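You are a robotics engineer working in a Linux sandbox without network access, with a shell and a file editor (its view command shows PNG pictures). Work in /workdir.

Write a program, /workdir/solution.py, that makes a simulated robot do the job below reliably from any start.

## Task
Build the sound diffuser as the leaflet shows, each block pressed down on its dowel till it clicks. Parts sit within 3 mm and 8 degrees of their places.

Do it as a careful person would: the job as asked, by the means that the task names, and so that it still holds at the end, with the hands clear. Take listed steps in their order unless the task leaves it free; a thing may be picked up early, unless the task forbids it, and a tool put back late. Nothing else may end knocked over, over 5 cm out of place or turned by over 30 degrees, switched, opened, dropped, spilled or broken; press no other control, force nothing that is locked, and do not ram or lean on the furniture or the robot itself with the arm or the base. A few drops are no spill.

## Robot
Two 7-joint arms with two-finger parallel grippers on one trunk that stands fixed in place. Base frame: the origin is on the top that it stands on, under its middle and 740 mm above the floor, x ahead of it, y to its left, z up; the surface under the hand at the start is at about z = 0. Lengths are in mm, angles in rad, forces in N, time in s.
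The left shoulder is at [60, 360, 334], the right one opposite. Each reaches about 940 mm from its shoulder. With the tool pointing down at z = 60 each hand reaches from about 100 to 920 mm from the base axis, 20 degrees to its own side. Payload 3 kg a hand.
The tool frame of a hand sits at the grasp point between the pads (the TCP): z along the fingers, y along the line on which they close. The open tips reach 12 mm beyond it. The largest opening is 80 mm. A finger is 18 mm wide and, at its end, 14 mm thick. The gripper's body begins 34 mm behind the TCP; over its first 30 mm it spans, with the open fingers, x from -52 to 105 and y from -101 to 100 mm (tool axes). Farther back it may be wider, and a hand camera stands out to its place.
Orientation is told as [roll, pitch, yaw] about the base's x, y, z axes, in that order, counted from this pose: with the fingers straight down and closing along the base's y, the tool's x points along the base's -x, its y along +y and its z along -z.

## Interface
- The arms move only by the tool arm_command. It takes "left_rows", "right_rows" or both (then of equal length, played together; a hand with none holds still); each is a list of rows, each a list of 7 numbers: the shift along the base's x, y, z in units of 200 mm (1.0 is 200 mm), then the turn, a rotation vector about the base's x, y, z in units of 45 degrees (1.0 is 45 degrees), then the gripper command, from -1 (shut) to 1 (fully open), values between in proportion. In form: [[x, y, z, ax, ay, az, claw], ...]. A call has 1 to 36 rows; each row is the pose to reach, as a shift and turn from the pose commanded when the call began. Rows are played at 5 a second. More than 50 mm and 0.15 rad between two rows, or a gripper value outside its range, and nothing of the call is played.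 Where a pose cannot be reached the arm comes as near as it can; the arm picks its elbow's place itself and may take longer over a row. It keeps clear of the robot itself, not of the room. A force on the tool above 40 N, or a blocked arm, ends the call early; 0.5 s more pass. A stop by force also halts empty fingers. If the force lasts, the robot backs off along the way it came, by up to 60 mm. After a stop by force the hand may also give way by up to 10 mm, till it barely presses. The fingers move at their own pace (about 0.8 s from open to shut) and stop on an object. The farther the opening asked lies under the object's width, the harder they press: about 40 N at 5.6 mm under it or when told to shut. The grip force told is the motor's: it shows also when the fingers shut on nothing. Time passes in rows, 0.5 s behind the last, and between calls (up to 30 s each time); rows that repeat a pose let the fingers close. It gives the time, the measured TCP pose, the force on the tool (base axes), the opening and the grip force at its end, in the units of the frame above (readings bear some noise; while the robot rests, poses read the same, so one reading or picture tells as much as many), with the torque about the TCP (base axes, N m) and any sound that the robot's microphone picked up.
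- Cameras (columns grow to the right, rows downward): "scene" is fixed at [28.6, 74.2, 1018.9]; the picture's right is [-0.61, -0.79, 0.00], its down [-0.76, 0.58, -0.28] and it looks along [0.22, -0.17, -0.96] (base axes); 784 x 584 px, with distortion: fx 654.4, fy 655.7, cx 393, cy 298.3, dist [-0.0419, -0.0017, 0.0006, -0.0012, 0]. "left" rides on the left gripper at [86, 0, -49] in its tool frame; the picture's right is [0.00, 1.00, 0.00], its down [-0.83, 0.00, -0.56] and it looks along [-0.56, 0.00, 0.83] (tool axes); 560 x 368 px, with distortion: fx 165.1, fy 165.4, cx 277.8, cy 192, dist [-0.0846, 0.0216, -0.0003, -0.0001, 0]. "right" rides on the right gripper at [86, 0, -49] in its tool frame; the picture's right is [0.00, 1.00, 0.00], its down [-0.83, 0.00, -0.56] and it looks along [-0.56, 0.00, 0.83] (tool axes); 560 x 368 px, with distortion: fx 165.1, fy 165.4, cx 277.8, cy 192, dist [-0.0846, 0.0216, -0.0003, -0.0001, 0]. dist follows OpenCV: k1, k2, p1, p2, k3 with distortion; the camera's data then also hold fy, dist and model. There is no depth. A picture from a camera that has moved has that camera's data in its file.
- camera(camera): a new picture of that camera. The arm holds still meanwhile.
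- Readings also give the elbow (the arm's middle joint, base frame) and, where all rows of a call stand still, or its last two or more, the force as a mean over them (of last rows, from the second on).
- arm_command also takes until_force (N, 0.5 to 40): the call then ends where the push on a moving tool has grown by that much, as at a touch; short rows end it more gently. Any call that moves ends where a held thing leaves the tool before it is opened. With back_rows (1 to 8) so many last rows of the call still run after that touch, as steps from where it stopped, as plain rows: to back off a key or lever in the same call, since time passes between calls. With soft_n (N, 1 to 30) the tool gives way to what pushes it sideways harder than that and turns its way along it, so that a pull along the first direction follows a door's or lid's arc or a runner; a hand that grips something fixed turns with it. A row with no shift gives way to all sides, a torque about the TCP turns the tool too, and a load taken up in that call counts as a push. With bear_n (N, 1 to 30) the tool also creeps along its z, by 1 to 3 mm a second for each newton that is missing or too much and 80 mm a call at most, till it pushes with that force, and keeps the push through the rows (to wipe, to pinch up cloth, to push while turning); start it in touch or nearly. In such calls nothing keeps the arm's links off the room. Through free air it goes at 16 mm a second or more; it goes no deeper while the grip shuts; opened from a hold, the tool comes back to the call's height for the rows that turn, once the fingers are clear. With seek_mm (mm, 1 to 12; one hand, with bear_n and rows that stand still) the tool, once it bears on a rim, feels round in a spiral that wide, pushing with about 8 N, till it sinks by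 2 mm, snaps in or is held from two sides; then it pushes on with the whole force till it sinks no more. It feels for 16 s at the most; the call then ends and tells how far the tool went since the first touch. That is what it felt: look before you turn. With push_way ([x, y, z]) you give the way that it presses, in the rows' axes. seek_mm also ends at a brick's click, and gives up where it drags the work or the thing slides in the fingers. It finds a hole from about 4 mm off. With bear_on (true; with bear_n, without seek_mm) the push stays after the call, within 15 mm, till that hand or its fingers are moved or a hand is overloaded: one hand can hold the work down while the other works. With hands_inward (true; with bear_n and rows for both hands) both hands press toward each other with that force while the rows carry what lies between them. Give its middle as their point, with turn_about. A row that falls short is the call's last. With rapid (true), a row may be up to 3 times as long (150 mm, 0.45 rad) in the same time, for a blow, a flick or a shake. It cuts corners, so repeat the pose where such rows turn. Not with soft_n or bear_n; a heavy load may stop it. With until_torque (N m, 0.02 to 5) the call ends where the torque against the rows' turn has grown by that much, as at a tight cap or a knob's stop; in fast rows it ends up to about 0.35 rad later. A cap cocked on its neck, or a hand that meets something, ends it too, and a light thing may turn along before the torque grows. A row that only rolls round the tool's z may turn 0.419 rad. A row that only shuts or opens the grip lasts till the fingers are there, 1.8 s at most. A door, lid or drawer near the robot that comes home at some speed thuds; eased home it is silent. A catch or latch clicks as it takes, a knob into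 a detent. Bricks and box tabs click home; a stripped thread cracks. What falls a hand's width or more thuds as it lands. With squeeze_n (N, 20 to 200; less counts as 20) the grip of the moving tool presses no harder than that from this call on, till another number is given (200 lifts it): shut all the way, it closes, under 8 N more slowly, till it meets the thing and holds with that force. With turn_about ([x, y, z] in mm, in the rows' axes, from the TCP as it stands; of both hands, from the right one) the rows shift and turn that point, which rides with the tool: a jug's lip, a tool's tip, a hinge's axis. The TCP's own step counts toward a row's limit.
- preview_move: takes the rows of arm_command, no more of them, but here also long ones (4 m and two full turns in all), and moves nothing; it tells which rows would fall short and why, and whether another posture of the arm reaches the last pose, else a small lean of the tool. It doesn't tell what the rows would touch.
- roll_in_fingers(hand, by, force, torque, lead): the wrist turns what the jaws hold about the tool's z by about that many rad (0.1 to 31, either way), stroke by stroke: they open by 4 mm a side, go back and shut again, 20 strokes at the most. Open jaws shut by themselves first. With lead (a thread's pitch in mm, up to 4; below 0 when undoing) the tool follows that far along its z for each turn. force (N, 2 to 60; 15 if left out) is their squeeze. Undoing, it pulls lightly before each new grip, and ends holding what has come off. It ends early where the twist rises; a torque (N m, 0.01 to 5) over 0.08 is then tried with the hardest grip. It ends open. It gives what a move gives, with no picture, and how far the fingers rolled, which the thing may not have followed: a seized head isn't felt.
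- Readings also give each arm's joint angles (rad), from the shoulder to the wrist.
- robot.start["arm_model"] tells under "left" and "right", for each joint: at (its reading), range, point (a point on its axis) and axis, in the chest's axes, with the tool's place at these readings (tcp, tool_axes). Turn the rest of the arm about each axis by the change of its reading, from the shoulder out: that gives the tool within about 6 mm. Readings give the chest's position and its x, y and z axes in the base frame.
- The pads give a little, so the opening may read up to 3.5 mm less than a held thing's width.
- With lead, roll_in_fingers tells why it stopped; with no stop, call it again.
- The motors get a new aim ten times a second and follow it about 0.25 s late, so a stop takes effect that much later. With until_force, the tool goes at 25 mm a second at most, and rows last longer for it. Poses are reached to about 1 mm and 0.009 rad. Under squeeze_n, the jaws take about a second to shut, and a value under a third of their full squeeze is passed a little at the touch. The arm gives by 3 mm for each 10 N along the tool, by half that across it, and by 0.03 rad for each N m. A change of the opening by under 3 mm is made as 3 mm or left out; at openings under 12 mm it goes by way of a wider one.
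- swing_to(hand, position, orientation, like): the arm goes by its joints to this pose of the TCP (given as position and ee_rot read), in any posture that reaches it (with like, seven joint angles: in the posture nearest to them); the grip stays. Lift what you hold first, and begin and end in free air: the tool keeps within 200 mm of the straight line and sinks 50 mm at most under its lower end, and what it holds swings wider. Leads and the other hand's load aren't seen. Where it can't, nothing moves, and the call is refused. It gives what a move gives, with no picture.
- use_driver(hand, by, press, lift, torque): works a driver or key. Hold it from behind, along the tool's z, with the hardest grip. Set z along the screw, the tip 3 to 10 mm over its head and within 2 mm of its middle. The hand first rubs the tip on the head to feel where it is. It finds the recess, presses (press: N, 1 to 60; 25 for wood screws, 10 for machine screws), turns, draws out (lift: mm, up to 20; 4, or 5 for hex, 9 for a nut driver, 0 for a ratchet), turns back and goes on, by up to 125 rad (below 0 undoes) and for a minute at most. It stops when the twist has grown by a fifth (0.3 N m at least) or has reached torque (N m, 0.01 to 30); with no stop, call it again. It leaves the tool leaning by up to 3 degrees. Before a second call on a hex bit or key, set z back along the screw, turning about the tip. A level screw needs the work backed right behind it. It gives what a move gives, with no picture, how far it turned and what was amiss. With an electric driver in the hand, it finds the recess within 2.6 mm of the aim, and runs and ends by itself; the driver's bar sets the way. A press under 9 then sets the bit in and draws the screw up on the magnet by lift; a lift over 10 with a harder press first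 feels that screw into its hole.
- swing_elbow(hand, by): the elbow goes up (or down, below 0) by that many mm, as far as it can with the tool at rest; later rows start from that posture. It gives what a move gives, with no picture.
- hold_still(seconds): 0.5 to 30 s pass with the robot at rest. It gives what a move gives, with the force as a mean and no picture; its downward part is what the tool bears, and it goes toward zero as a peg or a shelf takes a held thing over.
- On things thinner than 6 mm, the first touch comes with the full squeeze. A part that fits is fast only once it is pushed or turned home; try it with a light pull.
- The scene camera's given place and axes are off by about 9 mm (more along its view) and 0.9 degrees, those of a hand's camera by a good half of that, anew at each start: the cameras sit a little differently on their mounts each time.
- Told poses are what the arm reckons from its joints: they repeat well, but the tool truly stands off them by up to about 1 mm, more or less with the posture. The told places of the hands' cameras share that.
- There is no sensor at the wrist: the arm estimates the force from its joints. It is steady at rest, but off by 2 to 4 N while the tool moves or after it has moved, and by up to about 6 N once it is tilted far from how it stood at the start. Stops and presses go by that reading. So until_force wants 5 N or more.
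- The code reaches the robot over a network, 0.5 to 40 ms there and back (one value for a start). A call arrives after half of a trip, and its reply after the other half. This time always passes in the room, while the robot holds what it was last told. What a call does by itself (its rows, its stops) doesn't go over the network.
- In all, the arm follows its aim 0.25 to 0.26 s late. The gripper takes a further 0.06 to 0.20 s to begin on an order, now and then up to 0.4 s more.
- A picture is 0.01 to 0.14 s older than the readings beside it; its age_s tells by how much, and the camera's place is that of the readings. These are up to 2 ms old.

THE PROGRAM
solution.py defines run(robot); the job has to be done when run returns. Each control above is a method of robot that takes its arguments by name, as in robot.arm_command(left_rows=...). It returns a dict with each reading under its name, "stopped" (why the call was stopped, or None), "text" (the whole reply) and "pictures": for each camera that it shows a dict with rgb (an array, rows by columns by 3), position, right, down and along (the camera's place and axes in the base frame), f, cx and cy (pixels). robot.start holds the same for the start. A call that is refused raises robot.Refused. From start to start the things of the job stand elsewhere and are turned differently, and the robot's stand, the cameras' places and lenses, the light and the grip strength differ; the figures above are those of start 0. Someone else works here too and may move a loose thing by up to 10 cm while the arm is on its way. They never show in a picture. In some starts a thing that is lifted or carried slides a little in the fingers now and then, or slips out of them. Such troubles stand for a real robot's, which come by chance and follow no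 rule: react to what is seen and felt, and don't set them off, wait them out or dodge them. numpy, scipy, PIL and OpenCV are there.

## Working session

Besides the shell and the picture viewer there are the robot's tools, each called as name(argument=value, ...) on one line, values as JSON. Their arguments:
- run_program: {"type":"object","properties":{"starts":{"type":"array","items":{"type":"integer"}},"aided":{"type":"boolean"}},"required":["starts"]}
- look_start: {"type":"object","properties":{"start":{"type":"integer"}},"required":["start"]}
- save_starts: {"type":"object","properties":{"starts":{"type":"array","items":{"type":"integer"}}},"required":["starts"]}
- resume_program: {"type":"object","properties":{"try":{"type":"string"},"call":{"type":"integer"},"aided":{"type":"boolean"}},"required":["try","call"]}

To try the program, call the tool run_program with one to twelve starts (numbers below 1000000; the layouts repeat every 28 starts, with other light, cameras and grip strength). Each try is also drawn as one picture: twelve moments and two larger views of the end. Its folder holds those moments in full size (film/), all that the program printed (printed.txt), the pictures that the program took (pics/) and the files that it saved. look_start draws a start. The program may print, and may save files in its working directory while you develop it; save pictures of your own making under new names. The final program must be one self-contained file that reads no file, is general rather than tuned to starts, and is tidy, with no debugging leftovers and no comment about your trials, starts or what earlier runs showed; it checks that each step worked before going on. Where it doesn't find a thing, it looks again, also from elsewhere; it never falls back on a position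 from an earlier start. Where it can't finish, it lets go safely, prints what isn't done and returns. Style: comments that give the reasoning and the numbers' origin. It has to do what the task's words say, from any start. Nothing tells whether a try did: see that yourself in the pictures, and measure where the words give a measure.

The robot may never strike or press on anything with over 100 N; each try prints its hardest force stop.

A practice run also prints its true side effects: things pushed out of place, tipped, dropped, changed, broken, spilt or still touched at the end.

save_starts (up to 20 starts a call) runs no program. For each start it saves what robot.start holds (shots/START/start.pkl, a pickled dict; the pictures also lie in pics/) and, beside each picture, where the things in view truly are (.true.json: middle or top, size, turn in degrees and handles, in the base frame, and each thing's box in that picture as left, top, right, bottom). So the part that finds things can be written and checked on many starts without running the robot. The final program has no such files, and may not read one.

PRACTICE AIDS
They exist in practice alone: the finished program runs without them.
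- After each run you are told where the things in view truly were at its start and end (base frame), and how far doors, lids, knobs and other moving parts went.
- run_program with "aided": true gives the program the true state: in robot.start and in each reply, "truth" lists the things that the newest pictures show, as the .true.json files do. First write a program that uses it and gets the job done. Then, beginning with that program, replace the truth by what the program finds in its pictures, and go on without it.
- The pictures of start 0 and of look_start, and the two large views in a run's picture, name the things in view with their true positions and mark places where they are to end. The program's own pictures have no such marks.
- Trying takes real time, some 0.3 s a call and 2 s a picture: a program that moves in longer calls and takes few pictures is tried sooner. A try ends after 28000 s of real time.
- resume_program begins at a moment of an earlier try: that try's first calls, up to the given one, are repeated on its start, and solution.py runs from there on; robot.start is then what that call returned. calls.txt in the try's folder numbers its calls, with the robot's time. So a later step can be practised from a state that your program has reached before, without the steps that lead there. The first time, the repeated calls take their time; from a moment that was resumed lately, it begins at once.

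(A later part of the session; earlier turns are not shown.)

```bash
cd /workdir; cat src/mk.sh src/sub.py; ls runs/016_start0 runs/016_start0/film; grep -E "MOVE|TROUBLE|STOCK|swing" runs/016_start0/trace.txt | cut -c1-190 | head -120
```

```text
#!/bin/sh
cd /workdir/src
cat a_geometry.py b_vision.py c_arm.py d_plan.py e_job.py > ../dev/main.py
if [ "$1" = final ]; then cp ../dev/main.py ../solution.py; else cat ../dev/main.py debug.py > ../solution.py; fi
python -m pyflakes ../dev/main.py 2>/dev/null
python -c "import ast;ast.parse(open('/workdir/solution.py').read())"
def sub(p,*pairs):
    p='/workdir/src/'+p; s=open(p).read()
    for a,b in zip(pairs[::2],pairs[1::2]):
        assert s.count(a)==1,(s.count(a),a)
        s=s.replace(a,b)
    open(p,'w').write(s)
runs/016_start0:
calls.txt
film
film.png
pics
pics.pkl
printed.txt
solution.py
trace.txt

runs/016_start0/film:
00_0s.png
01_40s.png
02_63s.png
03_129s.png
04_190s.png
05_243s.png
06_350s.png
07_462s.png
08_650s.png
09_902s.png
10_1005s.png
11_1148s.png
   swing right [-2.08  0.    0.51  1.9   0.    1.24  0.  ] [-1.8   0.    0.23  1.9  -0.    1.24  0.  ] None
   swing left [-2.08  0.    0.51  1.9   0.    1.24  0.  ] [-1.85  0.    0.28  1.9   0.    1.24  0.  ] None
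   swing right [-2.08  0.    0.51  1.9   0.    1.24  0.  ] [-1.91 -0.    0.33  1.9   0.    1.24 -0.  ] None
STOCK True 14 14s d(360,-325,52)0.74/3.2 d(360,194,53)0.72/4.0 d(360,119,53)0.71/6.3 d(360,-401,52)0.65/1.8 d(360,269,53)0.61/2.8 r(285,-325,40)0.81/4.2 r(360,-250,41)0.79/5.0 r(285,119,41)0
   swing right [ 0.63  0.   -2.2   1.9   0.    1.24  0.  ] [ 0.48  0.   -2.05  1.9   0.    1.24  0.  ] None
   swing left [-2.18  0.    0.61  1.9   0.    1.24  0.  ] [-1.98  0.    0.41  1.9  -0.    1.24  0.  ] None
   swing right [ 0.6   0.   -2.18  1.9   0.    1.24  0.  ] [ 0.56  0.   -2.13  1.9   0.    1.24  0.  ] None
MOVE left pale [ 210.04 -250.48   16.13] [ 219.03 -250.11   28.53    0.04   -0.     -0.  ] 54.0 -> 9 [ 279.6  -158.55   44.9    -1.61    0.     -0.  ] cost 6.4 cpu 28
   swing left [-2.16  0.    0.59  1.9   0.    1.24  0.  ] [-1.88  0.    0.31  1.9   0.    1.24 -0.  ] None
   swing right [-1.7   0.    0.13  1.9   0.    1.24  0.  ] [-1.3   0.   -0.27  1.9   0.    1.24 -0.  ] None
MOVE left pale [137.12 232.67  12.49] [138.37 231.05  24.04  -0.91  -0.     0.79] 46.0 -> None [549.03 317.78  24.05   1.05   0.     0.79] cost 13.9 cpu 36
TROUBLE a pale block has its hole at the other end
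STOCK True 4 7s d(360,195,54)0.83/5.3 d(360,-326,51)0.78/4.0 d(360,120,54)0.75/8.1 d(359,270,54)0.66/4.2 d(361,-402,50)0.63/2.4 r(285,-325,40)0.85/5.4 r(285,120,41)0.82/9.0 r(360,-250,41)0.7
MOVE left pale [137.4  233.18  13.1 ] [138.67 231.56  24.65  -0.91   0.     0.79] 54.0 -> None [ 546.22 -354.97   24.05   -3.67    0.      0.79] cost 12.0 cpu 46
TROUBLE a pale block has its hole at the other end
STOCK True 4 6s d(360,195,54)0.80/6.6 d(360,-326,52)0.76/4.9 d(360,120,54)0.70/9.8 d(359,270,54)0.68/5.6 d(361,-401,51)0.63/3.0 r(285,-325,40)0.86/6.7 r(285,120,41)0.84/10.2 r(360,-250,41)0.
MOVE left red [285.54 120.15  41.51] [285.54 120.15  72.91  -0.05  -0.     0.  ] 54.0 -> None [ 464.  -284.    68.9    0.     0.    -0. ] cost 1.9 cpu 55
   swing left [-2.19  0.    0.62  1.9   0.    1.24  0.  ] [-1.98 -0.    0.41  1.9   0.01  1.24 -0.01] None
   swing right [-1.86  0.    0.29  1.9   0.    1.24  0.  ] [-1.69 -0.    0.12  1.9   0.    1.24 -0.01] None
MOVE left pale [212.03 146.03  16.08] [212.12 145.28  28.38  -1.44  -0.     0.26] 54.0 -> 10 [246.17   9.77  44.8   -1.62   0.     0.26] cost 4.3 cpu 57
   swing right [ 0.15  0.   -1.72  1.9   0.    1.24  0.  ] [ 0.03 -0.02 -1.59  1.9  -0.02  1.24  0.02] None
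MOVE left red [ 285.89 -325.77   40.53] [ 285.89 -325.77   77.93    0.07   -0.      0.  ] 54.0 -> None [548.   316.    74.9   -1.05   0.     0.  ] cost 5.2 cpu 91
   swing right [-0.18  0.   -1.39  1.9   0.    1.24  0.  ] [-0.32  0.01 -1.26  1.9   0.01  1.24 -0.01] None
MOVE left red [ 285.75 -400.2    40.85] [ 285.75 -400.2    72.25    0.01    0.     -0.  ] 54.0 -> None [452.  292.   68.9   0.    0.    0. ] cost 3.7 cpu 121
TROUBLE the left hand stopped on its way (stopped in row 28 (left hand): the arm was blocked (arm near the other arm); the commanded pose is now the measured one)
STOCK True 4 10s d(360,194,54)0.80/8.0 d(360,-326,51)0.79/5.8 d(360,120,54)0.72/11.5 d(359,269,54)0.70/6.9 d(361,-402,51)0.64/3.6 r(285,-400,40)0.83/2.4 r(360,-250,41)0.79/9.7 r(464,-283,39)
   swing right [ 0.22  0.   -1.79  1.9   0.    1.24  0.  ] [ 0.29 -0.   -1.85  1.9  -0.    1.25 -0.  ] None
   swing left [-2.11  0.    0.54  1.9   0.    1.24  0.  ] [-2.12  0.    0.55  1.9   0.    1.24 -0.01] None
MOVE right pale [137.12 232.41  13.81] [138.01 231.26  25.82   2.23  -0.    -0.52] 54.0 -> None [ 512.   -393.45   24.51    1.57    0.     -0.52] cost 8.1 cpu 134
TROUBLE a pale block has its hole at the other end
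STOCK True 4 10s d(360,119,53)0.77/14.0 d(360,-401,52)0.74/4.7 d(359,-326,52)0.69/7.1 d(361,194,52)0.67/10.0 d(361,269,51)0.66/8.5 r(359,-250,41)0.81/10.9 r(463,-285,37)0.78/16.2 r(284,-401,
MOVE right pale [137.76 231.81  12.7 ] [143.75 224.11  25.01   2.23  -0.    -0.26] 54.0 -> 2 [320.36 -53.44  44.8    4.66   0.    -0.26] cost 8.5 cpu 145
TROUBLE a pale block has its hole at the other end
STOCK True 4 8s d(360,119,52)0.78/16.5 d(360,-402,52)0.72/5.9 d(359,-326,52)0.70/8.4 d(361,270,51)0.68/9.6 d(361,194,51)0.66/11.9 r(546,313,38)0.82/0.2 r(463,-286,37)0.76/17.1 r(360,-251,41)
MOVE right pale [137.78 232.12  11.93] [138.66 230.97  23.94   2.22  -0.    -0.52] 54.0 -> None [ 548.   -357.45   24.51    1.57    0.     -0.52] cost 9.1 cpu 156
TROUBLE a pale block has its hole at the other end
STOCK True 4 8s d(360,-401,52)0.75/7.1 d(359,-326,53)0.73/9.7 d(360,119,53)0.72/19.1 d(361,269,51)0.66/10.7 d(360,194,51)0.61/13.5 r(463,-285,37)0.79/18.1 r(545,312,39)0.79/0.3 r(359,-250,41
MOVE right pale [137.96 231.5   13.22] [138.84 230.36  25.23   2.23  -0.    -0.52] 54.0 -> None [ 548.   -345.45   24.51    1.57    0.     -0.52] cost 8.4 cpu 167
TROUBLE a pale block has its hole at the other end
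STOCK True 4 9s d(360,-401,52)0.75/8.2 d(359,-326,52)0.72/11.0 d(360,119,53)0.69/21.6 d(361,269,51)0.66/11.8 d(360,194,52)0.61/15.5 r(545,312,39)0.83/0.5 r(463,-285,37)0.80/19.1 r(284,-401,4
MOVE right dark [ 359.5  -326.38   52.87] [ 359.45 -325.63   96.67    1.64    0.      0.26] 54.0 -> None [ 548.38 -355.35   93.8     1.05    0.      0.26] cost 2.4 cpu 189
TROUBLE the right hand stopped on its way (stopped in row 4 (right hand): the held thing left the tool; the commanded pose is now the measured one)
STOCK True 4 9s d(369,-314,53)0.72/1.3 d(360,119,53)0.71/24.1 d(360,-401,52)0.71/9.4 d(360,194,52)0.66/17.3 d(361,270,52)0.63/13.3 r(284,-401,40)0.81/6.6 r(463,-284,37)0.78/20.0 r(359,-250,4
MOVE right pale [138.18 231.91  14.06] [139.07 230.76  26.07   2.23  -0.    -0.52] 54.0 -> None [ 548.   -357.45   24.51    1.57    0.     -0.52] cost 8.0 cpu 201
TROUBLE a pale block is no longer where it was
STOCK True 4 11s d(360,119,53)0.77/26.7 d(360,-402,51)0.71/10.5 d(360,194,52)0.69/18.7 d(369,-315,52)0.67/2.6 d(361,270,52)0.62/14.8 r(359,-250,41)0.78/16.8 r(463,-285,37)0.74/21.0 r(284,-40
MOVE right pale [137.53 232.44  12.85] [143.5  224.73  25.15   2.23  -0.    -0.26] 54.0 -> 2 [320.15 -53.24  44.8    4.66   0.    -0.26] cost 8.4 cpu 214
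   swing right [-0.18  0.   -1.39  1.9   0.    1.24  0.  ] [-0.72  0.01 -0.85  1.9   0.01  1.24 -0.  ] None
   swing left [-1.85  0.    0.28  1.9   0.    1.24  0.  ] [-1.79 -0.    0.22  1.9  -0.    1.24  0.  ] None
MOVE right red [ 284.46 -401.37   40.41] [ 284.6  -412.59   70.78   -1.56    0.      0.87] 46.0 -> None [ 557.72 -349.61   67.86   -0.52    0.      0.87] cost 11.2 cpu 230
   swing right [-0.29  0.   -1.28  1.9   0.    1.24  0.  ] [-0.38 -0.   -1.19  1.9  -0.    1.24  0.  ] None
   swing left [-1.76  0.    0.18  1.9   0.    1.24  0.  ] [-1.66  0.    0.09  1.9   0.    1.24  0.  ] None
MOVE right honey [ 209.2  -401.43   27.16] [ 202.25 -401.53   51.21    0.01   -0.      0.79] 54.0 -> None [205.05 148.    49.05   0.     0.     0.79] cost 7.2 cpu 237
   swing right [ 0.24  0.   -1.81  1.9   0.    1.24  0.  ] [ 0.23  0.01 -1.8   1.9   0.01  1.24 -0.01] None
   swing left [-2.    0.    0.43  1.9   0.    1.24  0.  ] [-1.88  0.    0.31  1.9  -0.    1.24  0.  ] None
MOVE right dark [ 369.87 -315.63   52.6 ] [ 369.87 -315.63   96.5    -1.62    0.      0.  ] 54.0 -> None [104.   172.    93.9    2.62   0.    -0.  ] cost 2.3 cpu 243
MOVE right pale [ 209.54 -325.66   15.54] [ 202.59 -325.82   27.09    0.02   -0.      0.79] 54.0 -> None [ 407.47 -170.02   24.05    2.09    0.      0.79] cost 12.9 cpu 245
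TROUBLE the right hand stopped on its way (stopped in row 4 (right hand): the held thing left the tool; the commanded pose is now the measured one)
STOCK True 4 10s d(103,171,48)0.81/7.4 d(360,-401,52)0.77/11.7 d(359,118,53)0.76/29.2 d(358,194,51)0.69/19.6 d(358,269,51)0.66/16.0 r(360,-250,40)0.78/17.9 r(463,-285,37)0.77/22.0 r(546,-343
   swing right [ 0.45  0.   -2.02  1.9   0.    1.24  0.  ] [ 0.4  -0.01 -1.97  1.9  -0.01  1.25  0.  ] None
MOVE left honey [ 285.37 -250.64   28.7 ] [ 285.37 -250.64   47.6     0.07    0.     -0.  ] 54.0 -> None [440.   280.    43.9   -2.62   0.     0.  ] cost 3.2 cpu 259
   swing left [-2.03  0.    0.46  1.9   0.    1.24  0.  ] [-2.07 -0.    0.5   1.9   0.    1.24 -0.  ] None
MOVE right red [ 360.02 -251.     40.82] [ 360.02 -251.     72.22    1.63   -0.     -0.  ] 54.0 -> None [212.   232.    68.9    2.62   0.    -0.  ] cost 1.3 cpu 263
MOVE right pale [ 190.11 -328.4    15.52] [ 192.33 -328.34   26.88    0.03    0.      0.87] 54.0 -> None [ 249.11 -306.08   23.86    1.05    0.      0.87] cost 9.2 cpu 266
TROUBLE a pale block found no flat place to stand
TROUBLE a pale block found no flat place to stand
TROUBLE the pale block in the fingers cannot be made out
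TROUBLE the pale block in the fingers cannot be made out
TROUBLE the pale block in the fingers cannot be made out
TROUBLE the pale block in the fingers cannot be made out
TROUBLE the pale block in the fingers cannot be made out
TROUBLE the pale blocks could not all be put on
TROUBLE the pale block in the fingers cannot be made out
TROUBLE the pale block in the fingers cannot be made out
TROUBLE the pale block in the fingers cannot be made out
```

View /workdir/runs/016_start0/film.png

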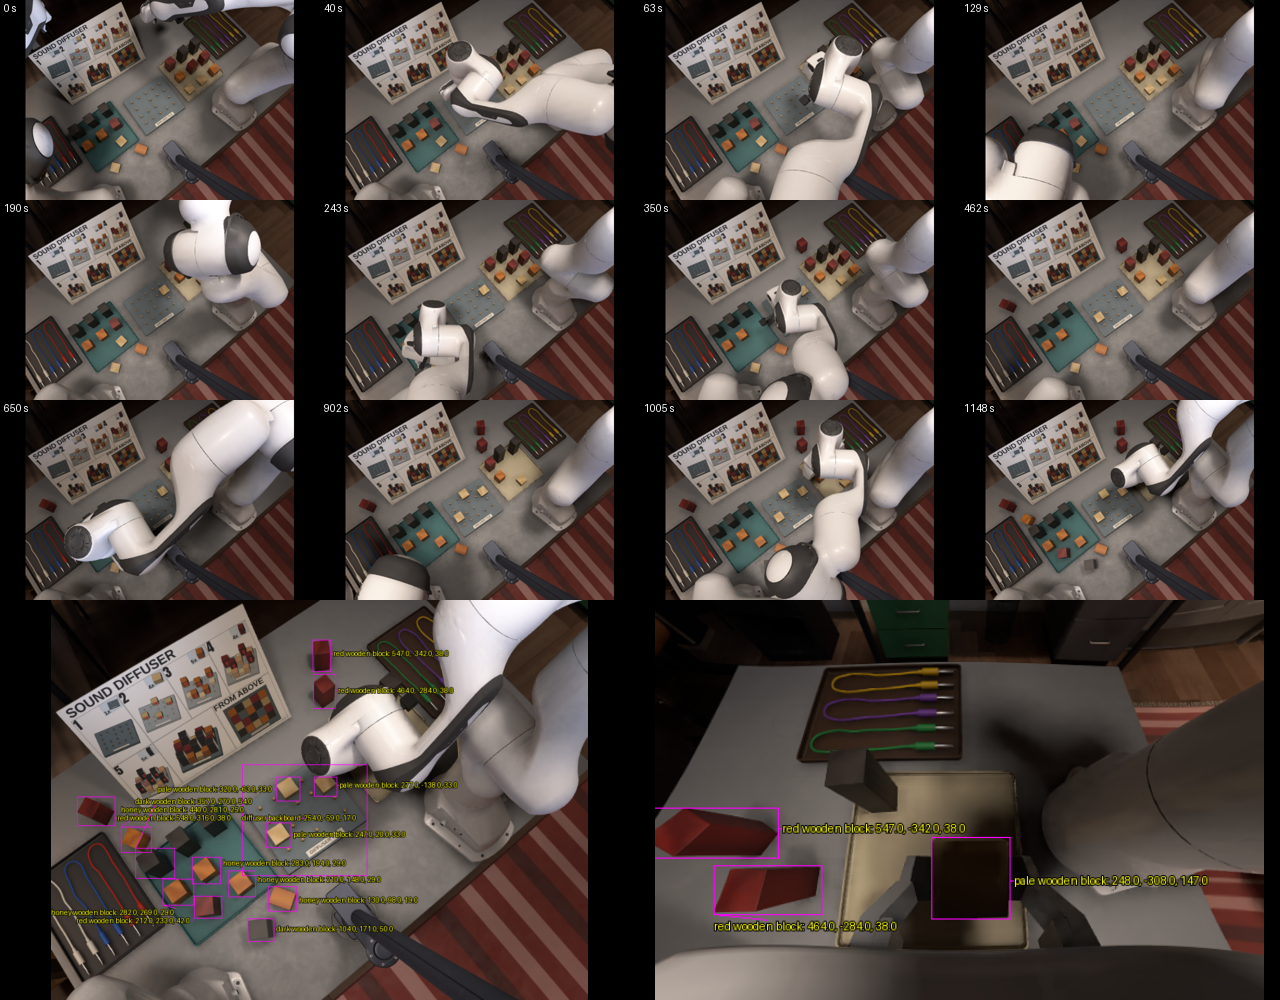

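```bash
cd /workdir; grep -E "PREVIEW" runs/016_start0/trace.txt | sed -E 's/\[\[.*\], (\[[^]]*\]), (\[[^]]*\])\]/\1 \2/' | cut -c1-260 | head -50; grep -c PREVIEW runs/016_start0/trace.txt; ls start0/pics
```

```text
   PREVIEW left [279.96, -149.56, 159.9, -3.18, 0.0, 0.0] [279.96, -149.56, 44.9, -3.18, 0.0, 0.0] left hand would fall short: row 6, 7, 8, 9, 10 (row 6: the arm would meet the robot's body; short by 58.0 mm and 1.85 rad; another posture of the arm reaches the
   PREVIEW left [210.04, -250.48, 28.53, -3.1, 0.0, 0.0] [210.04, -250.48, 159.9, -3.1, 0.0, 0.0] left hand would fall short: row 6, 7, 8 (row 6: the arm would meet the robot's body; short by 58.0 mm and 1.85 rad; another posture of the arm reaches the last po
   PREVIEW right [246.52, 7.91, 159.8, 3.1, 0.0, 0.26] [246.52, 7.91, 44.8, 3.1, 0.0, 0.26] right hand would fall short: row 5, 6, 7, 8, 9, 10 (row 5: the arm would meet the robot's body; short by 65.0 mm and 0.332 rad; another posture of the arm reaches the l
   PREVIEW right [211.46, 145.65, 28.12, 3.27, -0.0, 0.26] [211.46, 145.65, 159.8, 3.27, -0.0, 0.26] right hand would fall short: row 5, 6, 7, 8 (row 5: the arm would meet the robot's body; short by 65.0 mm and 0.332 rad; another posture of the arm reaches the
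   PREVIEW right [247.24, 7.13, 159.8, 1.53, 0.0, -0.26] [247.24, 7.13, 44.8, 1.53, 0.0, -0.26] right hand would fall short: row 4, 5, 6, 7, 8, 9, 10 (row 4: the arm would meet the robot's body; short by 49.0 mm and 0.035 rad; another posture of the arm reache
   PREVIEW right [211.46, 145.65, 28.12, 0.13, 0.0, -0.26] [211.46, 145.65, 159.8, 0.13, 0.0, -0.26] right hand would fall short: row 4, 5, 6, 7 (row 4: the arm would meet the robot's body; short by 49.0 mm and 0.035 rad; another posture of the arm reaches the
   PREVIEW right [245.09, 1.43, 159.9, 1.52, 0.0, -0.0] [245.09, 1.43, 44.9, 1.52, 0.0, -0.0] right hand would fall short: row 5 (row 5: the arm would meet the robot's body; short by 158.0 mm and 0.14 rad; another posture of the arm reaches the last pose)
   PREVIEW right [203.28, 144.55, 28.22, 0.13, 0.0, -0.0] [203.28, 144.55, 159.9, 0.13, 0.0, -0.0] right hand would fall short: row 5 (row 5: the arm would meet the robot's body; short by 158.0 mm and 0.14 rad; another posture of the arm reaches the last pose)
   PREVIEW right [245.48, 9.67, 159.8, 1.52, 0.0, -0.26] [245.48, 9.67, 44.8, 1.52, 0.0, -0.26] right hand would fall short: row 12 (row 12: joint 1 at its end (1 is at the shoulder); short by 76.0 mm and 0.0 rad; another posture of the arm reaches the last po
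   PREVIEW right [319.65, -71.98, 159.8, 1.52, 0.0, -0.26] [319.65, -71.98, 44.8, 1.52, 0.0, -0.26] right hand would fall short: row 12 (row 12: joint 1 at its end (1 is at the shoulder); short by 42.0 mm and 0.0 rad; another posture of the arm reaches the las
   PREVIEW right [203.57, -65.65, 159.8, 3.09, 0.0, -0.26] [203.57, -65.65, 44.8, 3.09, 0.0, -0.26] right hand would fall short: row 10, 11, 12 (row 10: the arm would meet the robot's body; short by 62.0 mm and 2.356 rad; another posture of the arm reaches the
   PREVIEW right [329.43, -71.69, 159.8, 3.09, 0.0, -0.26] [329.43, -71.69, 44.8, 3.09, 0.0, -0.26] right hand would fall short: row 10, 11, 12 (row 10: the arm would meet the robot's body; short by 67.0 mm and 2.217 rad; another posture of the arm reaches the
   PREVIEW right [203.29, -55.88, 159.8, 4.66, 0.0, -0.26] [203.29, -55.88, 44.8, 4.66, 0.0, -0.26] right hand would fall short: row 10, 11, 12, 13, 14 (row 10: the arm would meet the robot's body; short by 29.0 mm and 2.286 rad; another posture of the arm rea
   PREVIEW right [456.45, -332.0, 159.51, 0.0, 0.0, 0.52] [456.45, -332.0, 24.51, 0.0, 0.0, 0.52] right hand would fall short: row 5, 6, 7, 8, 9 (row 5: the arm would meet the robot's body; short by 88.0 mm and 0.436 rad; another posture of the arm reaches the
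   PREVIEW right [219.68, 146.75, 27.83, 3.27, -0.0, 0.52] [219.68, 146.75, 159.51, 3.27, -0.0, 0.52] right hand would fall short: row 5, 6, 7, 8 (row 5: the arm would meet the robot's body; short by 88.0 mm and 0.436 rad; another posture of the arm reaches th
   PREVIEW left [545.95, -308.0, 159.05, -3.14, 0.0, 0.79] [545.95, -308.0, 24.05, -3.14, 0.0, 0.79] left hand would fall short: row 11, 12 (row 11: joint 7 at its end (1 is at the shoulder); short by 38.0 mm and 1.309 rad; another posture of the arm reaches t
   PREVIEW left [534.97, -366.22, 159.05, -4.19, 0.0, 0.79] [534.97, -366.22, 24.05, -4.19, 0.0, 0.79] left hand would fall short: row 10, 11, 12, 13 (row 10: the arm would meet the robot's body; short by 33.0 mm and 1.292 rad; another posture of the arm reach
   PREVIEW right [246.2, 10.52, 159.9, 3.09, 0.0, -0.0] [246.2, 10.52, 44.9, 3.09, 0.0, -0.0] right hand would fall short: row 6, 7, 8, 9, 10 (row 6: the arm would meet the robot's body; short by 42.0 mm and 1.501 rad; another posture of the arm reaches the la
   PREVIEW right [212.03, 146.03, 28.48, 3.27, -0.0, -0.0] [212.03, 146.03, 159.9, 3.27, -0.0, -0.0] right hand would fall short: row 6, 7, 8 (row 6: the arm would meet the robot's body; short by 42.0 mm and 1.501 rad; another posture of the arm reaches the la
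   PREVIEW left [548.0, 316.0, 209.9, -1.05, 0.0, -0.0] [548.0, 316.0, 74.9, -1.05, 0.0, -0.0] left hand would fall short: row 6, 7, 8, 9 (row 6: the arm would meet the other arm; short by 65.0 mm and 1.955 rad; another posture of the arm reaches the last pose
   PREVIEW left [285.89, -325.77, 77.93, -3.07, 0.0, -0.0] [285.89, -325.77, 209.9, -3.07, 0.0, -0.0] left hand would fall short: row 6, 7, 8 (row 6: the arm would meet the other arm; short by 65.0 mm and 1.955 rad; another posture of the arm reaches the last 
   PREVIEW left [452.0, 292.0, 203.9, -3.14, 0.0, -0.0] [452.0, 292.0, 68.9, -3.14, 0.0, -0.0] left hand would fall short: row 7, 8, 9, 10, 11, 12, 13, 14 (row 7: the arm would meet the other arm; short by 72.0 mm and 2.461 rad; another posture of the arm reac
   PREVIEW left [285.75, -400.2, 72.25, -3.13, -0.0, 0.0] [285.75, -400.2, 203.9, -3.13, -0.0, 0.0] left hand would fall short: row 7, 8, 9 (row 7: the arm would meet the other arm; short by 72.0 mm and 2.461 rad; another posture of the arm reaches the last po
   PREVIEW left [204.0, -56.09, 159.8, -3.19, 0.0, -0.26] [204.0, -56.09, 44.8, -3.19, 0.0, -0.26] left hand would fall short: row 6, 7, 8, 9, 10, 11 (row 6: the arm would meet the other arm; short by 83.0 mm and 2.443 rad; another posture of the arm reaches t
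   PREVIEW left [211.29, -325.67, 27.68, -3.1, 0.0, -0.26] [211.29, -325.67, 159.8, -3.1, 0.0, -0.26] left hand would fall short: row 6, 7, 8 (row 6: the arm would meet the other arm; short by 83.0 mm and 2.443 rad; another posture of the arm reaches the last 
   PREVIEW left [548.0, -272.0, 203.9, 1.05, 0.0, 0.0] [548.0, -272.0, 68.9, 1.05, 0.0, 0.0] left hand would fall short: row 7, 8, 9 (row 7: the arm would meet the other arm; short by 93.0 mm and 0.035 rad; another posture of the arm reaches the last pose)
   PREVIEW left [284.45, -401.37, 71.81, 0.01, -0.0, -0.0] [284.45, -401.37, 203.9, 0.01, -0.0, -0.0] left hand would fall short: row 7, 8, 9 (row 7: the arm would meet the other arm; short by 93.0 mm and 0.035 rad; no clear posture reaches the last pose from 
   PREVIEW left [443.75, 280.0, 203.8, 0.0, 0.0, 0.26] [443.75, 280.0, 68.8, 0.0, 0.0, 0.26] left hand would fall short: row 7, 8, 9, 10 (row 7: the arm would meet the other arm; short by 75.0 mm and 2.548 rad; another posture of the arm reaches the last pose)
   PREVIEW left [292.7, -401.26, 71.72, -3.13, 0.0, 0.26] [292.7, -401.26, 203.8, -3.13, 0.0, 0.26] left hand would fall short: row 7, 8, 9 (row 7: the arm would meet the other arm; short by 75.0 mm and 2.548 rad; no clear posture reaches the last pose from he
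   PREVIEW left [444.86, 275.88, 203.8, -2.62, 0.0, -0.26] [444.86, 275.88, 68.8, -2.62, 0.0, -0.26] left hand would fall short: row 7, 8, 9, 10 (row 7: the arm would meet the other arm; short by 104.0 mm and 0.07 rad; another posture of the arm reaches the la
   PREVIEW left [292.7, -401.26, 71.72, 0.01, -0.0, -0.26] [292.7, -401.26, 203.8, 0.01, -0.0, -0.26] left hand would fall short: row 7, 8, 9 (row 7: the arm would meet the other arm; short by 104.0 mm and 0.07 rad; no clear posture reaches the last pose from 
   PREVIEW left [548.0, -272.0, 203.9, 1.05, 0.0, -0.0] [548.0, -272.0, 68.9, 1.05, 0.0, -0.0] left hand would fall short: row 7, 8, 9, 10 (row 7: the arm would meet the other arm; short by 84.0 mm and 0.175 rad; another posture of the arm reaches the last pos
   PREVIEW left [284.45, -401.37, 71.81, -1.56, 0.0, -0.0] [284.45, -401.37, 203.9, -1.56, 0.0, -0.0] left hand would fall short: row 7, 8, 9 (row 7: the arm would meet the other arm; short by 84.0 mm and 0.175 rad; no clear posture reaches the last pose from 
   PREVIEW left [548.0, -272.0, 203.9, 1.05, 0.0, 0.0] [548.0, -272.0, 68.9, 1.05, 0.0, 0.0] left hand would fall short: row 6, 7, 8, 9, 10, 11, 12, 13 (row 6: the arm would meet the robot's body; short by 35.0 mm and 1.361 rad; another posture of the arm reac
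   PREVIEW left [284.45, -401.37, 71.81, -4.7, -0.0, 0.0] [284.45, -401.37, 203.9, -4.7, -0.0, 0.0] left hand would fall short: row 6, 7, 8, 9, 10 (row 6: the arm would meet the robot's body; short by 35.0 mm and 1.361 rad; no clear posture reaches the last po
   PREVIEW left [51.88, -120.86, 178.8, -4.19, 0.0, -0.26] [51.88, -120.86, 43.8, -4.19, 0.0, -0.26] left hand would fall short: row 7, 8, 9, 14 (row 7: the arm would meet the other arm; short by 137.0 mm and 4.59 rad; another posture of the arm reaches the la
   PREVIEW left [200.95, -401.54, 45.96, -3.13, 0.0, -0.26] [200.95, -401.54, 178.8, -3.13, 0.0, -0.26] left hand would fall short: row 7, 8, 9 (row 7: the arm would meet the other arm; short by 137.0 mm and 4.59 rad; no clear posture reaches the last pose fro
   PREVIEW right [218.95, 148.0, 184.05, 3.14, 0.0, 0.79] [218.95, 148.0, 49.05, 3.14, 0.0, 0.79] right hand would fall short: row 9, 10, 11 (row 9: joint 7 at its end (1 is at the shoulder); short by 30.0 mm and 1.222 rad; another posture of the arm reaches t
   PREVIEW left [64.22, -170.54, 159.51, -2.09, 0.0, -0.52] [64.22, -170.54, 24.51, -2.09, 0.0, -0.52] left hand would fall short: row 6, 7, 8, 9 (row 6: the arm would meet the other arm; short by 94.0 mm and 2.775 rad; another posture of the arm reaches the l
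   PREVIEW left [201.99, -325.83, 27.55, -3.12, 0.0, -0.52] [201.99, -325.83, 159.51, -3.12, 0.0, -0.52] left hand would fall short: row 6, 7, 8 (row 6: the arm would meet the other arm; short by 94.0 mm and 2.775 rad; another posture of the arm reaches the la
   PREVIEW right [56.0, 160.0, 228.9, 2.09, 0.0, 0.0] [56.0, 160.0, 93.9, 2.09, 0.0, 0.0] right hand would fall short: row 10, 12 (row 10: the arm would meet the robot's body; short by 19.0 mm and 0.0 rad; another posture of the arm reaches the last pose)
   PREVIEW right [104.0, 172.0, 228.9, 2.09, 0.0, 0.0] [104.0, 172.0, 93.9, 2.09, 0.0, 0.0] right hand would fall short: row 10 (row 10: the arm would meet the robot's body; short by 70.0 mm and 0.0 rad; another posture of the arm reaches the last pose)
   PREVIEW left [56.0, -128.0, 178.9, -4.19, 0.0, -0.0] [56.0, -128.0, 43.9, -4.19, 0.0, -0.0] left hand would fall short: row 6, 7, 8, 9, 10, 11, 12, 13 (row 6: the arm would meet the robot's body; short by 54.0 mm and 1.728 rad; another posture of the arm re
   PREVIEW left [285.37, -250.64, 47.6, -3.07, -0.0, 0.0] [285.37, -250.64, 178.9, -3.07, -0.0, 0.0] left hand would fall short: row 6, 7, 8 (row 6: the arm would meet the robot's body; short by 54.0 mm and 1.728 rad; another posture of the arm reaches the las
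   PREVIEW left [56.0, -128.0, 178.9, -4.19, 0.0, 0.0] [56.0, -128.0, 43.9, -4.19, 0.0, 0.0] left hand would fall short: row 12, 13, 14, 15 (row 12: the arm would meet the robot's body; short by 18.0 mm and 2.356 rad; another posture of the arm reaches the las
   PREVIEW left [56.0, -128.0, 178.9, -4.71, 0.0, 0.0] [56.0, -128.0, 43.9, -4.71, 0.0, 0.0] left hand would fall short: row 12, 13, 14, 15, 16, 17 (row 12: the arm would meet the robot's body; short by 6.0 mm and 1.693 rad; another posture of the arm reaches 
   PREVIEW right [273.92, -249.11, 158.86, -0.52, 0.0, 0.87] [273.92, -249.11, 23.86, -0.52, 0.0, 0.87] right hand would fall short: row 8 (row 8: joint 2, 4 at its end (1 is at the shoulder); short by 82.0 mm and 4.224 rad; another posture of the arm reaches 
47
000_left.json
000_left.png
000_right.json
000_right.png
000_scene.json
000_scene.png
```

```bash
cd /workdir; grep -v PREVIEW runs/016_start0/trace.txt | awk '/^MOVE left pale \[212/,/^MOVE left red \[ 285.89/' | cut -c1-230; echo; grep -v PREVIEW runs/016_start0/trace.txt | awk '/^MOVE right pale \[137.53/,/^MOVE right red/' | cut -c1-230 | head -50;  grep -B3 -A3 "held thing" runs/016_start0/trace.txt | cut -c1-230
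```

```text
MOVE left pale [212.03 146.03  16.08] [212.12 145.28  28.38  -1.44  -0.     0.26] 54.0 -> 10 [246.17   9.77  44.8   -1.62   0.     0.26] cost 4.3 cpu 57
    321.3 l 21 [212.12 145.28 148.92  -1.44  -0.     0.26]  err [ 0.78  0.32 -0.82] F [-0.1  0.9 -1.8] w 53.7  
   pic 37 pick
  follow pale [212.18 145.4   16.06] d [ 0.16 -0.63 -0.02] score 0.88 sure 7.5
    322.2 l 1 [212.28 144.65 148.92  -1.44   0.     0.26]  err [ 0.72  0.95 -0.92] F [-0.4 -0.1 -1.1] w 53.7  
    326.7 l 20 [212.28 144.65  52.48  -1.44   0.     0.26] {'until_force': 10} err [ 0.82  0.05 -0.88] F [-0.2  0.5  0.9] w 53.7  
   pic 38 pick
  follow pale [211.75 144.9   16.19] d [-0.44 -0.5   0.13] score 0.80 sure 8.5
    327.5 l 1 [211.84 144.16  52.48  -1.44   0.     0.26]  err [ 1.06  0.64 -0.78] F [-0.1  0.4  0.7] w 53.7  
    329.1 l 5 [211.84 144.16  28.49  -1.44   0.     0.26] {'until_force': 10} err [ 0.76  0.94 -0.39] F [-2.2  0.8  0. ] w 53.7  
   pic 39 pick
  follow pale [211.82 145.06  16.43] d [0.07 0.16 0.24] score 0.68 sure 9.5
    330.3 l 1 [211.84 144.16  28.49  -1.44   0.     0.26]  err [ 0.66  0.94 -0.89] F [-2.6  0.7 -0.6] w 37.4  
    332.8 l 9 [246.17   9.77 159.8   -1.62   0.     0.26]  err [ 0.73  0.63 -0.3 ] F [-2.3  1.7 -0.5] w 37.4  
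   pic 40 check_hold
  hold [-2.79 -0.03 10.74] pitch -15.03 score 0.59
  board [254.37 -68.49  -2.93] True 0.0s
    333.6 l 1 [245.9    9.95 159.8   -1.62  -0.     0.26]  err [ 0.9   0.55 -0.4 ] F [-2.3  1.6 -0.4] w 37.4  
    338.1 l 20 [245.9    9.95  62.6   -1.62  -0.     0.26] {'until_force': 10} err [ 0.9   0.55 -0.4 ] F [-0.1  1.7 -0.4] w 37.4  
   pic 41 check_hold
  hold [-2.79 -0.07 10.81] pitch -15.06 score 0.61
  board [253.99 -68.38  -2.93] True 0.0s
    339.0 l 1 [245.56  10.04  62.67  -1.62  -0.     0.26]  err [ 1.04  0.36 -0.37] F [-0.2  1.6 -0.4] w 37.4  
    340.8 l 10 [245.56  10.04  39.67  -1.62  -0.     0.26] {'until_force': 12} err [ 0.64 -0.24 15.03] F [-3.1  1.8  1.7] w 37.4 stopped in row 6 (left hand): the force on the tool changed by as much as was asked; the c 
    348.8 l 3 [245.56  10.04  54.71  -1.62  -0.     0.26] {'bear_n': 16, 'seek_mm': 3, 'push_way': [0, 0, -1]} err [ 1.04  4.56 -9.91] F [-4.1  1.7  2.8] w 37.4 stopped in row 3 (left hand): it sank and bears again, or is held fro
    350.3 l 7 [246.6   14.6   30.8   -1.62   0.     0.26] {'until_force': 22} err [-0.3 -0.1 12.7] F [-3.1  2.   0.4] w 37.4 stopped in row 5 (left hand): the force on the tool changed by as much as was asked; the c ['heard: snap'
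    351.5 l 1 [246.6   14.6   43.5   -1.62   0.     0.26]  err [-0.3 -0.1 -0.1] F [-1.9  1.2 -1. ] w 41.8  
    352.6 l 3 [246.6   14.6  148.91  -1.62   0.     0.26]  err [-0.9  -0.7   0.59] F [-1.7  2.4 -2.1] w 42.2  
   pic 42 insert
  board [254.3  -58.9   -3.06] True 0.1s
  seated 10 True 0.77
    387.6 l 19 [420.  560.  400.    0.5   0.    0. ]  err [-0.5  0.7  0.1] F [-1.4  0.1 -1.4] w 80.1  
    391.9 r 15 [ 420.  -560.   400.    -0.5    0.     0. ]  err [-0.1 -0.7 -0.6] F [-0.4 -0.5  2.2] w 80.1  
   swing right [ 0.15  0.   -1.72  1.9   0.    1.24  0.  ] [ 0.03 -0.02 -1.59  1.9  -0.02  1.24  0.02] None
MOVE left red [ 285.89 -325.77   40.53] [ 285.89 -325.77   77.93    0.07   -0.      0.  ] 54.0 -> None [548.   316.    74.9   -1.05   0.     0.  ] cost 5.2 cpu 91

MOVE right pale [137.53 232.44  12.85] [143.5  224.73  25.15   2.23  -0.    -0.26] 54.0 -> 2 [320.15 -53.24  44.8    4.66   0.    -0.26] cost 8.4 cpu 214
    727.8 r 9 [143.5  224.73 148.92   2.23  -0.    -0.26]  err [ 1.1  -0.03 -0.42] F [ 0.6 -1.5  0.3] w 53.9  
   pic 87 pick
  follow pale [137.31 232.45  12.83] d [-0.23  0.   -0.02] score 0.73 sure 2.2
    728.7 r 1 [143.29 224.74 148.92   2.23  -0.    -0.26]  err [0.01 0.46 0.08] F [0.9 0.9 0.5] w 53.9  
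    733.2 r 20 [143.29 224.74  49.25   2.23  -0.    -0.26] {'until_force': 10} err [ 0.01  0.16 -0.55] F [-0.4  0.   0.2] w 53.9  
   pic 88 pick
  follow pale [136.85 233.36  12.72] d [-0.46  0.91 -0.11] score 0.54 sure 1.2
    734.1 r 1 [142.85 225.67  49.25   2.23  -0.    -0.26]  err [ 0.25 -0.67 -0.25] F [-0.4  0.   0.2] w 53.9  
    735.6 r 5 [142.85 225.67  25.02   2.23  -0.    -0.26] {'until_force': 10} err [0.25 0.13 1.18] F [-2.7  0.1  4.3] w 53.9  
   pic 89 pick
  follow pale [136.68 233.51  12.74] d [-0.17  0.15  0.02] score 0.53 sure 2.2
    737.3 r 1 [142.85 225.67  25.02   2.23  -0.    -0.26]  err [ 0.75 -0.37  1.28] F [-0.9  1.6  2. ] w 37.4  
    742.7 r 24 [320.15 -53.24 159.8    4.66   0.    -0.26]  err [ 0.15 -0.06 -0.5 ] F [-0.5  2.   2.6] w 37.4  
   pic 90 check_hold
  hold [-6.99 -0.01 15.67] pitch 15.03 score 0.43
  board [254.43 -58.52  -3.24] True 0.1s
    743.6 r 1 [320.45 -51.42 159.8    4.66  -0.    -0.26]  err [ 0.15 -0.58 -0.2 ] F [0.3 1.4 1.7] w 37.4  
    747.9 r 19 [320.45 -51.42  64.83   4.66  -0.    -0.26] {'until_force': 10} err [0.35 0.32 0.27] F [ 0.  -0.7  1.5] w 37.4  
   pic 91 check_hold
  hold [-6.47 -0.02 15.83] pitch 15.97 score 0.54
  board [253.18 -59.04  -3.34] True 0.0s
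    748.8 r 1 [319.2  -52.29  64.94   4.65  -0.    -0.28]  err [0.5  0.09 0.06] F [-1.   0.8 -0.1] w 37.4  
    750.5 r 10 [319.2  -52.29  41.94   4.65  -0.    -0.28] {'until_force': 12} err [ 1.2   0.09 14.76] F [0.9 0.2 2.4] w 37.4 stopped in row 6 (right hand): the force on the tool changed by as much as was asked; the  
    755.2 r 3 [319.2  -52.29  56.74   4.65  -0.    -0.28] {'bear_n': 16, 'seek_mm': 3, 'push_way': [0, 0, -1]} err [  1.8   -1.01 -10.74] F [-1.9 -0.6  5.7] w 37.4 stopped in row 3 (right hand): it sank and bears again, or is held
    756.6 r 1 [321.   -53.3   46.     4.66   0.    -0.27]  err [ 0.  -0.1 -0.2] F [-1.9  0.9  3.4] w 42.2  
    757.9 r 3 [321.   -53.3  149.05   4.66   0.    -0.27]  err [ 0.2   0.1  -0.15] F [-0.3  1.   2.7] w 42.2  
   pic 92 insert
  board [254.12 -58.95  -3.31] True 0.1s
  seated 2 True 0.77
    768.8 r 36 [ 405.15 -484.    362.36    0.27    0.     -0.04]  err [-0.35 -0.31  0.04] F [-0.6  1.   0.5] w 80.1  
    770.5 r 6 [ 420.  -560.   400.    -0.5    0.     0. ]  err [ 0.   0.4 -0.2] F [1.2 1.1 0.8] w 80.1  
   swing right [-0.18  0.   -1.39  1.9   0.    1.24  0.  ] [-0.72  0.01 -0.85  1.9   0.01  1.24 -0.  ] None
    781.4 l 15 [420.  560.  400.    0.5   0.    0. ]  err [-0.5  0.3 -0.7] F [-2.6  1.2 -0.6] w 80.1  
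    795.7 l 3 [420.  560.  400.    0.5   0.    0. ]  err [-0.4  0.3 -0.6] F [-2.6  1.1 -0.6] w 80.1  
   swing left [-1.85  0.    0.28  1.9   0.    1.24  0.  ] [-1.79 -0.    0.22  1.9  -0.    1.24  0.  ] None
    801.9 r 15 [ 420.  -560.   400.    -0.5    0.     0. ]  err [0.1 0.8 0.2] F [-0.8  1.1 -0.3] w 80.1  
MOVE right red [ 284.46 -401.37   40.41] [ 284.6  -412.59   70.78   -1.56    0.      0.87] 46.0 -> None [ 557.72 -349.61   67.86   -0.52    0.      0.87] cost 11.2 cpu 230
   pic 75 pick
  follow dark [ 359.42 -323.73   53.11] d [-0.14  0.17  0.16] score 0.65 sure 10.0
    662.9 r 1 [ 359.52 -323.15   96.75    1.62    0.      0.26]  err [-0.02 -0.45  0.55] F [-0.3 -1.5  2.9] w 37.6  
    664.2 r 10 [ 548.38 -355.35  228.8     1.05    0.      0.26]  err [-190.08   29.15   -3.5 ] F [-1.8 -1.3 -0.8] w 0.0 stopped in row 4 (right hand): the held thing left the tool; the commanded pose is now the 
TROUBLE the right hand stopped on its way (stopped in row 4 (right hand): the held thing left the tool; the commanded pose is now the measured one)
    668.4 r 15 [ 397.23 -330.    309.25    0.      0.      0.44]  err [-0.33 -0.1  -0.25] F [ 1.2  1.2 -0.7] w 80.1  
   pic 76 look_from
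    671.2 r 11 [347.23   0.   339.25   0.     0.     0.44]  err [-0.03  0.    0.45] F [ 0.6  1.9 -0.1] w 80.1  
--
   pic 113 pick
  follow pale [ 211.55 -325.34   15.57] d [-0.18  0.08 -0.04] score 0.70 sure 14.2
    960.5 r 1 [ 204.79 -325.7    27.16    0.04   -0.      0.79]  err [-1.09 -0.5  -0.06] F [0.4 1.2 0.7] w 37.4  
    962.2 r 21 [ 407.47 -170.02  159.05    2.09    0.      0.79]  err [-204.87 -156.08  -20.95] F [-0.8  1.8 -0.1] w 0.0 stopped in row 4 (right hand): the held thing left the tool; the commanded pose is now the 
TROUBLE the right hand stopped on its way (stopped in row 4 (right hand): the held thing left the tool; the commanded pose is now the measured one)
    963.0 r 1 [ 202.6  -326.1   149.92    0.02   -0.      0.79]  err [ 0.   -0.1  -0.62] F [-1.   3.1 -0.6] w 0.0  
    966.1 r 9 [ 397.23 -330.    309.25    0.      0.      0.44]  err [-0.13  0.3   0.25] F [-1.2  0.9 -0.4] w 80.1  
   pic 114 look_from
```

```bash
cd /workdir; ls -d runs/*| head -80 | tr '\n' ' '; for d in runs/009*; do stat -c '%y %n' $d/printed.txt $d/solution.py; done | cut -c12-19,36- | head -30; cat tmp/sheet.py; cat dev/o2.py
```

```text
runs/003_start0 runs/004_start0 runs/005_start0 runs/006_start1 runs/007_start14 runs/007_start22 runs/008_start1 runs/008_start12 runs/008_start14 runs/008_start15 runs/008_start18 runs/008_start20 runs/008_start22 runs/008_start25 runs/008_start4 runs/008_start9 runs/009_start0 runs/009_start10 runs/009_start11 runs/009_start2 runs/009_start3 runs/009_start5 runs/009_start6 runs/009_start7 runs/009_start8 runs/010_start13 runs/010_start16 runs/010_start17 runs/010_start19 runs/010_start21 runs/010_start23 runs/010_start24 runs/010_start26 runs/010_start27 runs/011_start0 runs/012_start0 runs/013_start0 runs/014_start0 runs/015_start0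 runs/016_start0 12:11:14 runs/009_start0/printed.txt
12:11:14 runs/009_start0/solution.py
12:12:17 runs/009_start10/printed.txt
12:12:17 runs/009_start10/solution.py
12:10:03 runs/009_start11/printed.txt
12:10:02 runs/009_start11/solution.py
12:10:03 runs/009_start2/printed.txt
12:10:02 runs/009_start2/solution.py
12:11:12 runs/009_start3/printed.txt
12:11:12 runs/009_start3/solution.py
12:11:13 runs/009_start5/printed.txt
12:11:12 runs/009_start5/solution.py
12:10:03 runs/009_start6/printed.txt
12:10:02 runs/009_start6/solution.py
12:11:08 runs/009_start7/printed.txt
12:11:07 runs/009_start7/solution.py
12:10:00 runs/009_start8/printed.txt
12:10:00 runs/009_start8/solution.py
import cv2,sys,numpy as np
def sheet(files,out,cols=2,scale=1.4,gamma=1.0):
    ims=[]
    for f in files:
        im=cv2.imread(f) if isinstance(f,str) else f
        im=cv2.resize(im,None,fx=scale,fy=scale,interpolation=cv2.INTER_CUBIC)
        if gamma!=1: im=(255*(im/255.)**gamma).astype(np.uint8)
        if isinstance(f,str): cv2.putText(im,f.split('/')[-1][:-4],(5,im.shape[0]-8),0,0.6,(0,255,0),1)
        ims.append(im)
    h=max(i.shape[0] for i in ims); w=max(i.shape[1] for i in ims)
    ims=[cv2.copyMakeBorder(i,0,h-i.shape[0],0,w-i.shape[1],0) for i in ims]
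    while len(ims)%cols: ims.append(np.zeros_like(ims[0]))
    cv2.imwrite(out,np.vstack([np.hstack(ims[i:i+cols]) for i in range(0,len(ims),cols)]))
if __name__=='__main__':
    sheet(sys.argv[3:],'/workdir/tmp/a.png',int(sys.argv[1]),float(sys.argv[2]))
from o1 import *
def calviews(s):
    f=f'../data/cal2_{s}.pkl'; B=Builder(Fake); L=log(s); views=[]; C=pickle.load(open(f,'rb')) if os.path.exists(f) else None; out=[]
    for k,arm in enumerate(B.arms):
        if C: arm.calibration,place=C[k]
        own=[mkview(L[8*k+i],arm) for i in range(1,8)]
        if not C:
            count,place=max((find_dowels(v) for v in own[1:4]),key=lambda f:f[0]); place=calibrate(own[1:],place); out.append((arm.calibration,place))
        views+=own
    if not C: pickle.dump(out,open(f,'wb'))
    return B,views,place
def trueblocks(s):
    T=[Block(k,c,turn(np.radians(y),0,0) if t<45 else turn(np.radians(y),np.pi/2,0)) for k,c,y,t in full_truth(s)]
    sh=np.mean([b.centre[1] for b in T if b.kind=='red' and b.centre[1]>0][:1])-120
    for x in [(360,-325),(360,-400),(360,120),(360,195),(360,270)]:
        c=np.array([x[0],x[1]+sh,54])
        if not any(np.linalg.norm(b.centre-c)<30 for b in T): T.append(Block('dark',c,np.eye(3)))
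    return T
if __name__=='__main__':
  rows=[]
  for s in map(int,sys.argv[1:]):
    B,views,place=calviews(s); T=trueblocks(s)
    for b in T:
        if b.axes[2,2]<.5: continue
        lid=b.lid(); P=lid.centre+grid(-10,11,-10,11,0,10).reshape(-1,3)
        for n,v in enumerate(views):
            if v.sees(P,[o for o in T if o is not b]).all():
                t=(v.colour(P).mean(0)+3)/v.calibration.board_colour
                rows.append([s,n,list(HEIGHT).index(b.kind),*b.centre[:2],v.steepness(lid.centre),np.log(t[0]/t[1]),np.log(t[1]/t[2]),t[1]])
  np.save(f'../data/lid{sys.argv[1]}.npy',rows)
```

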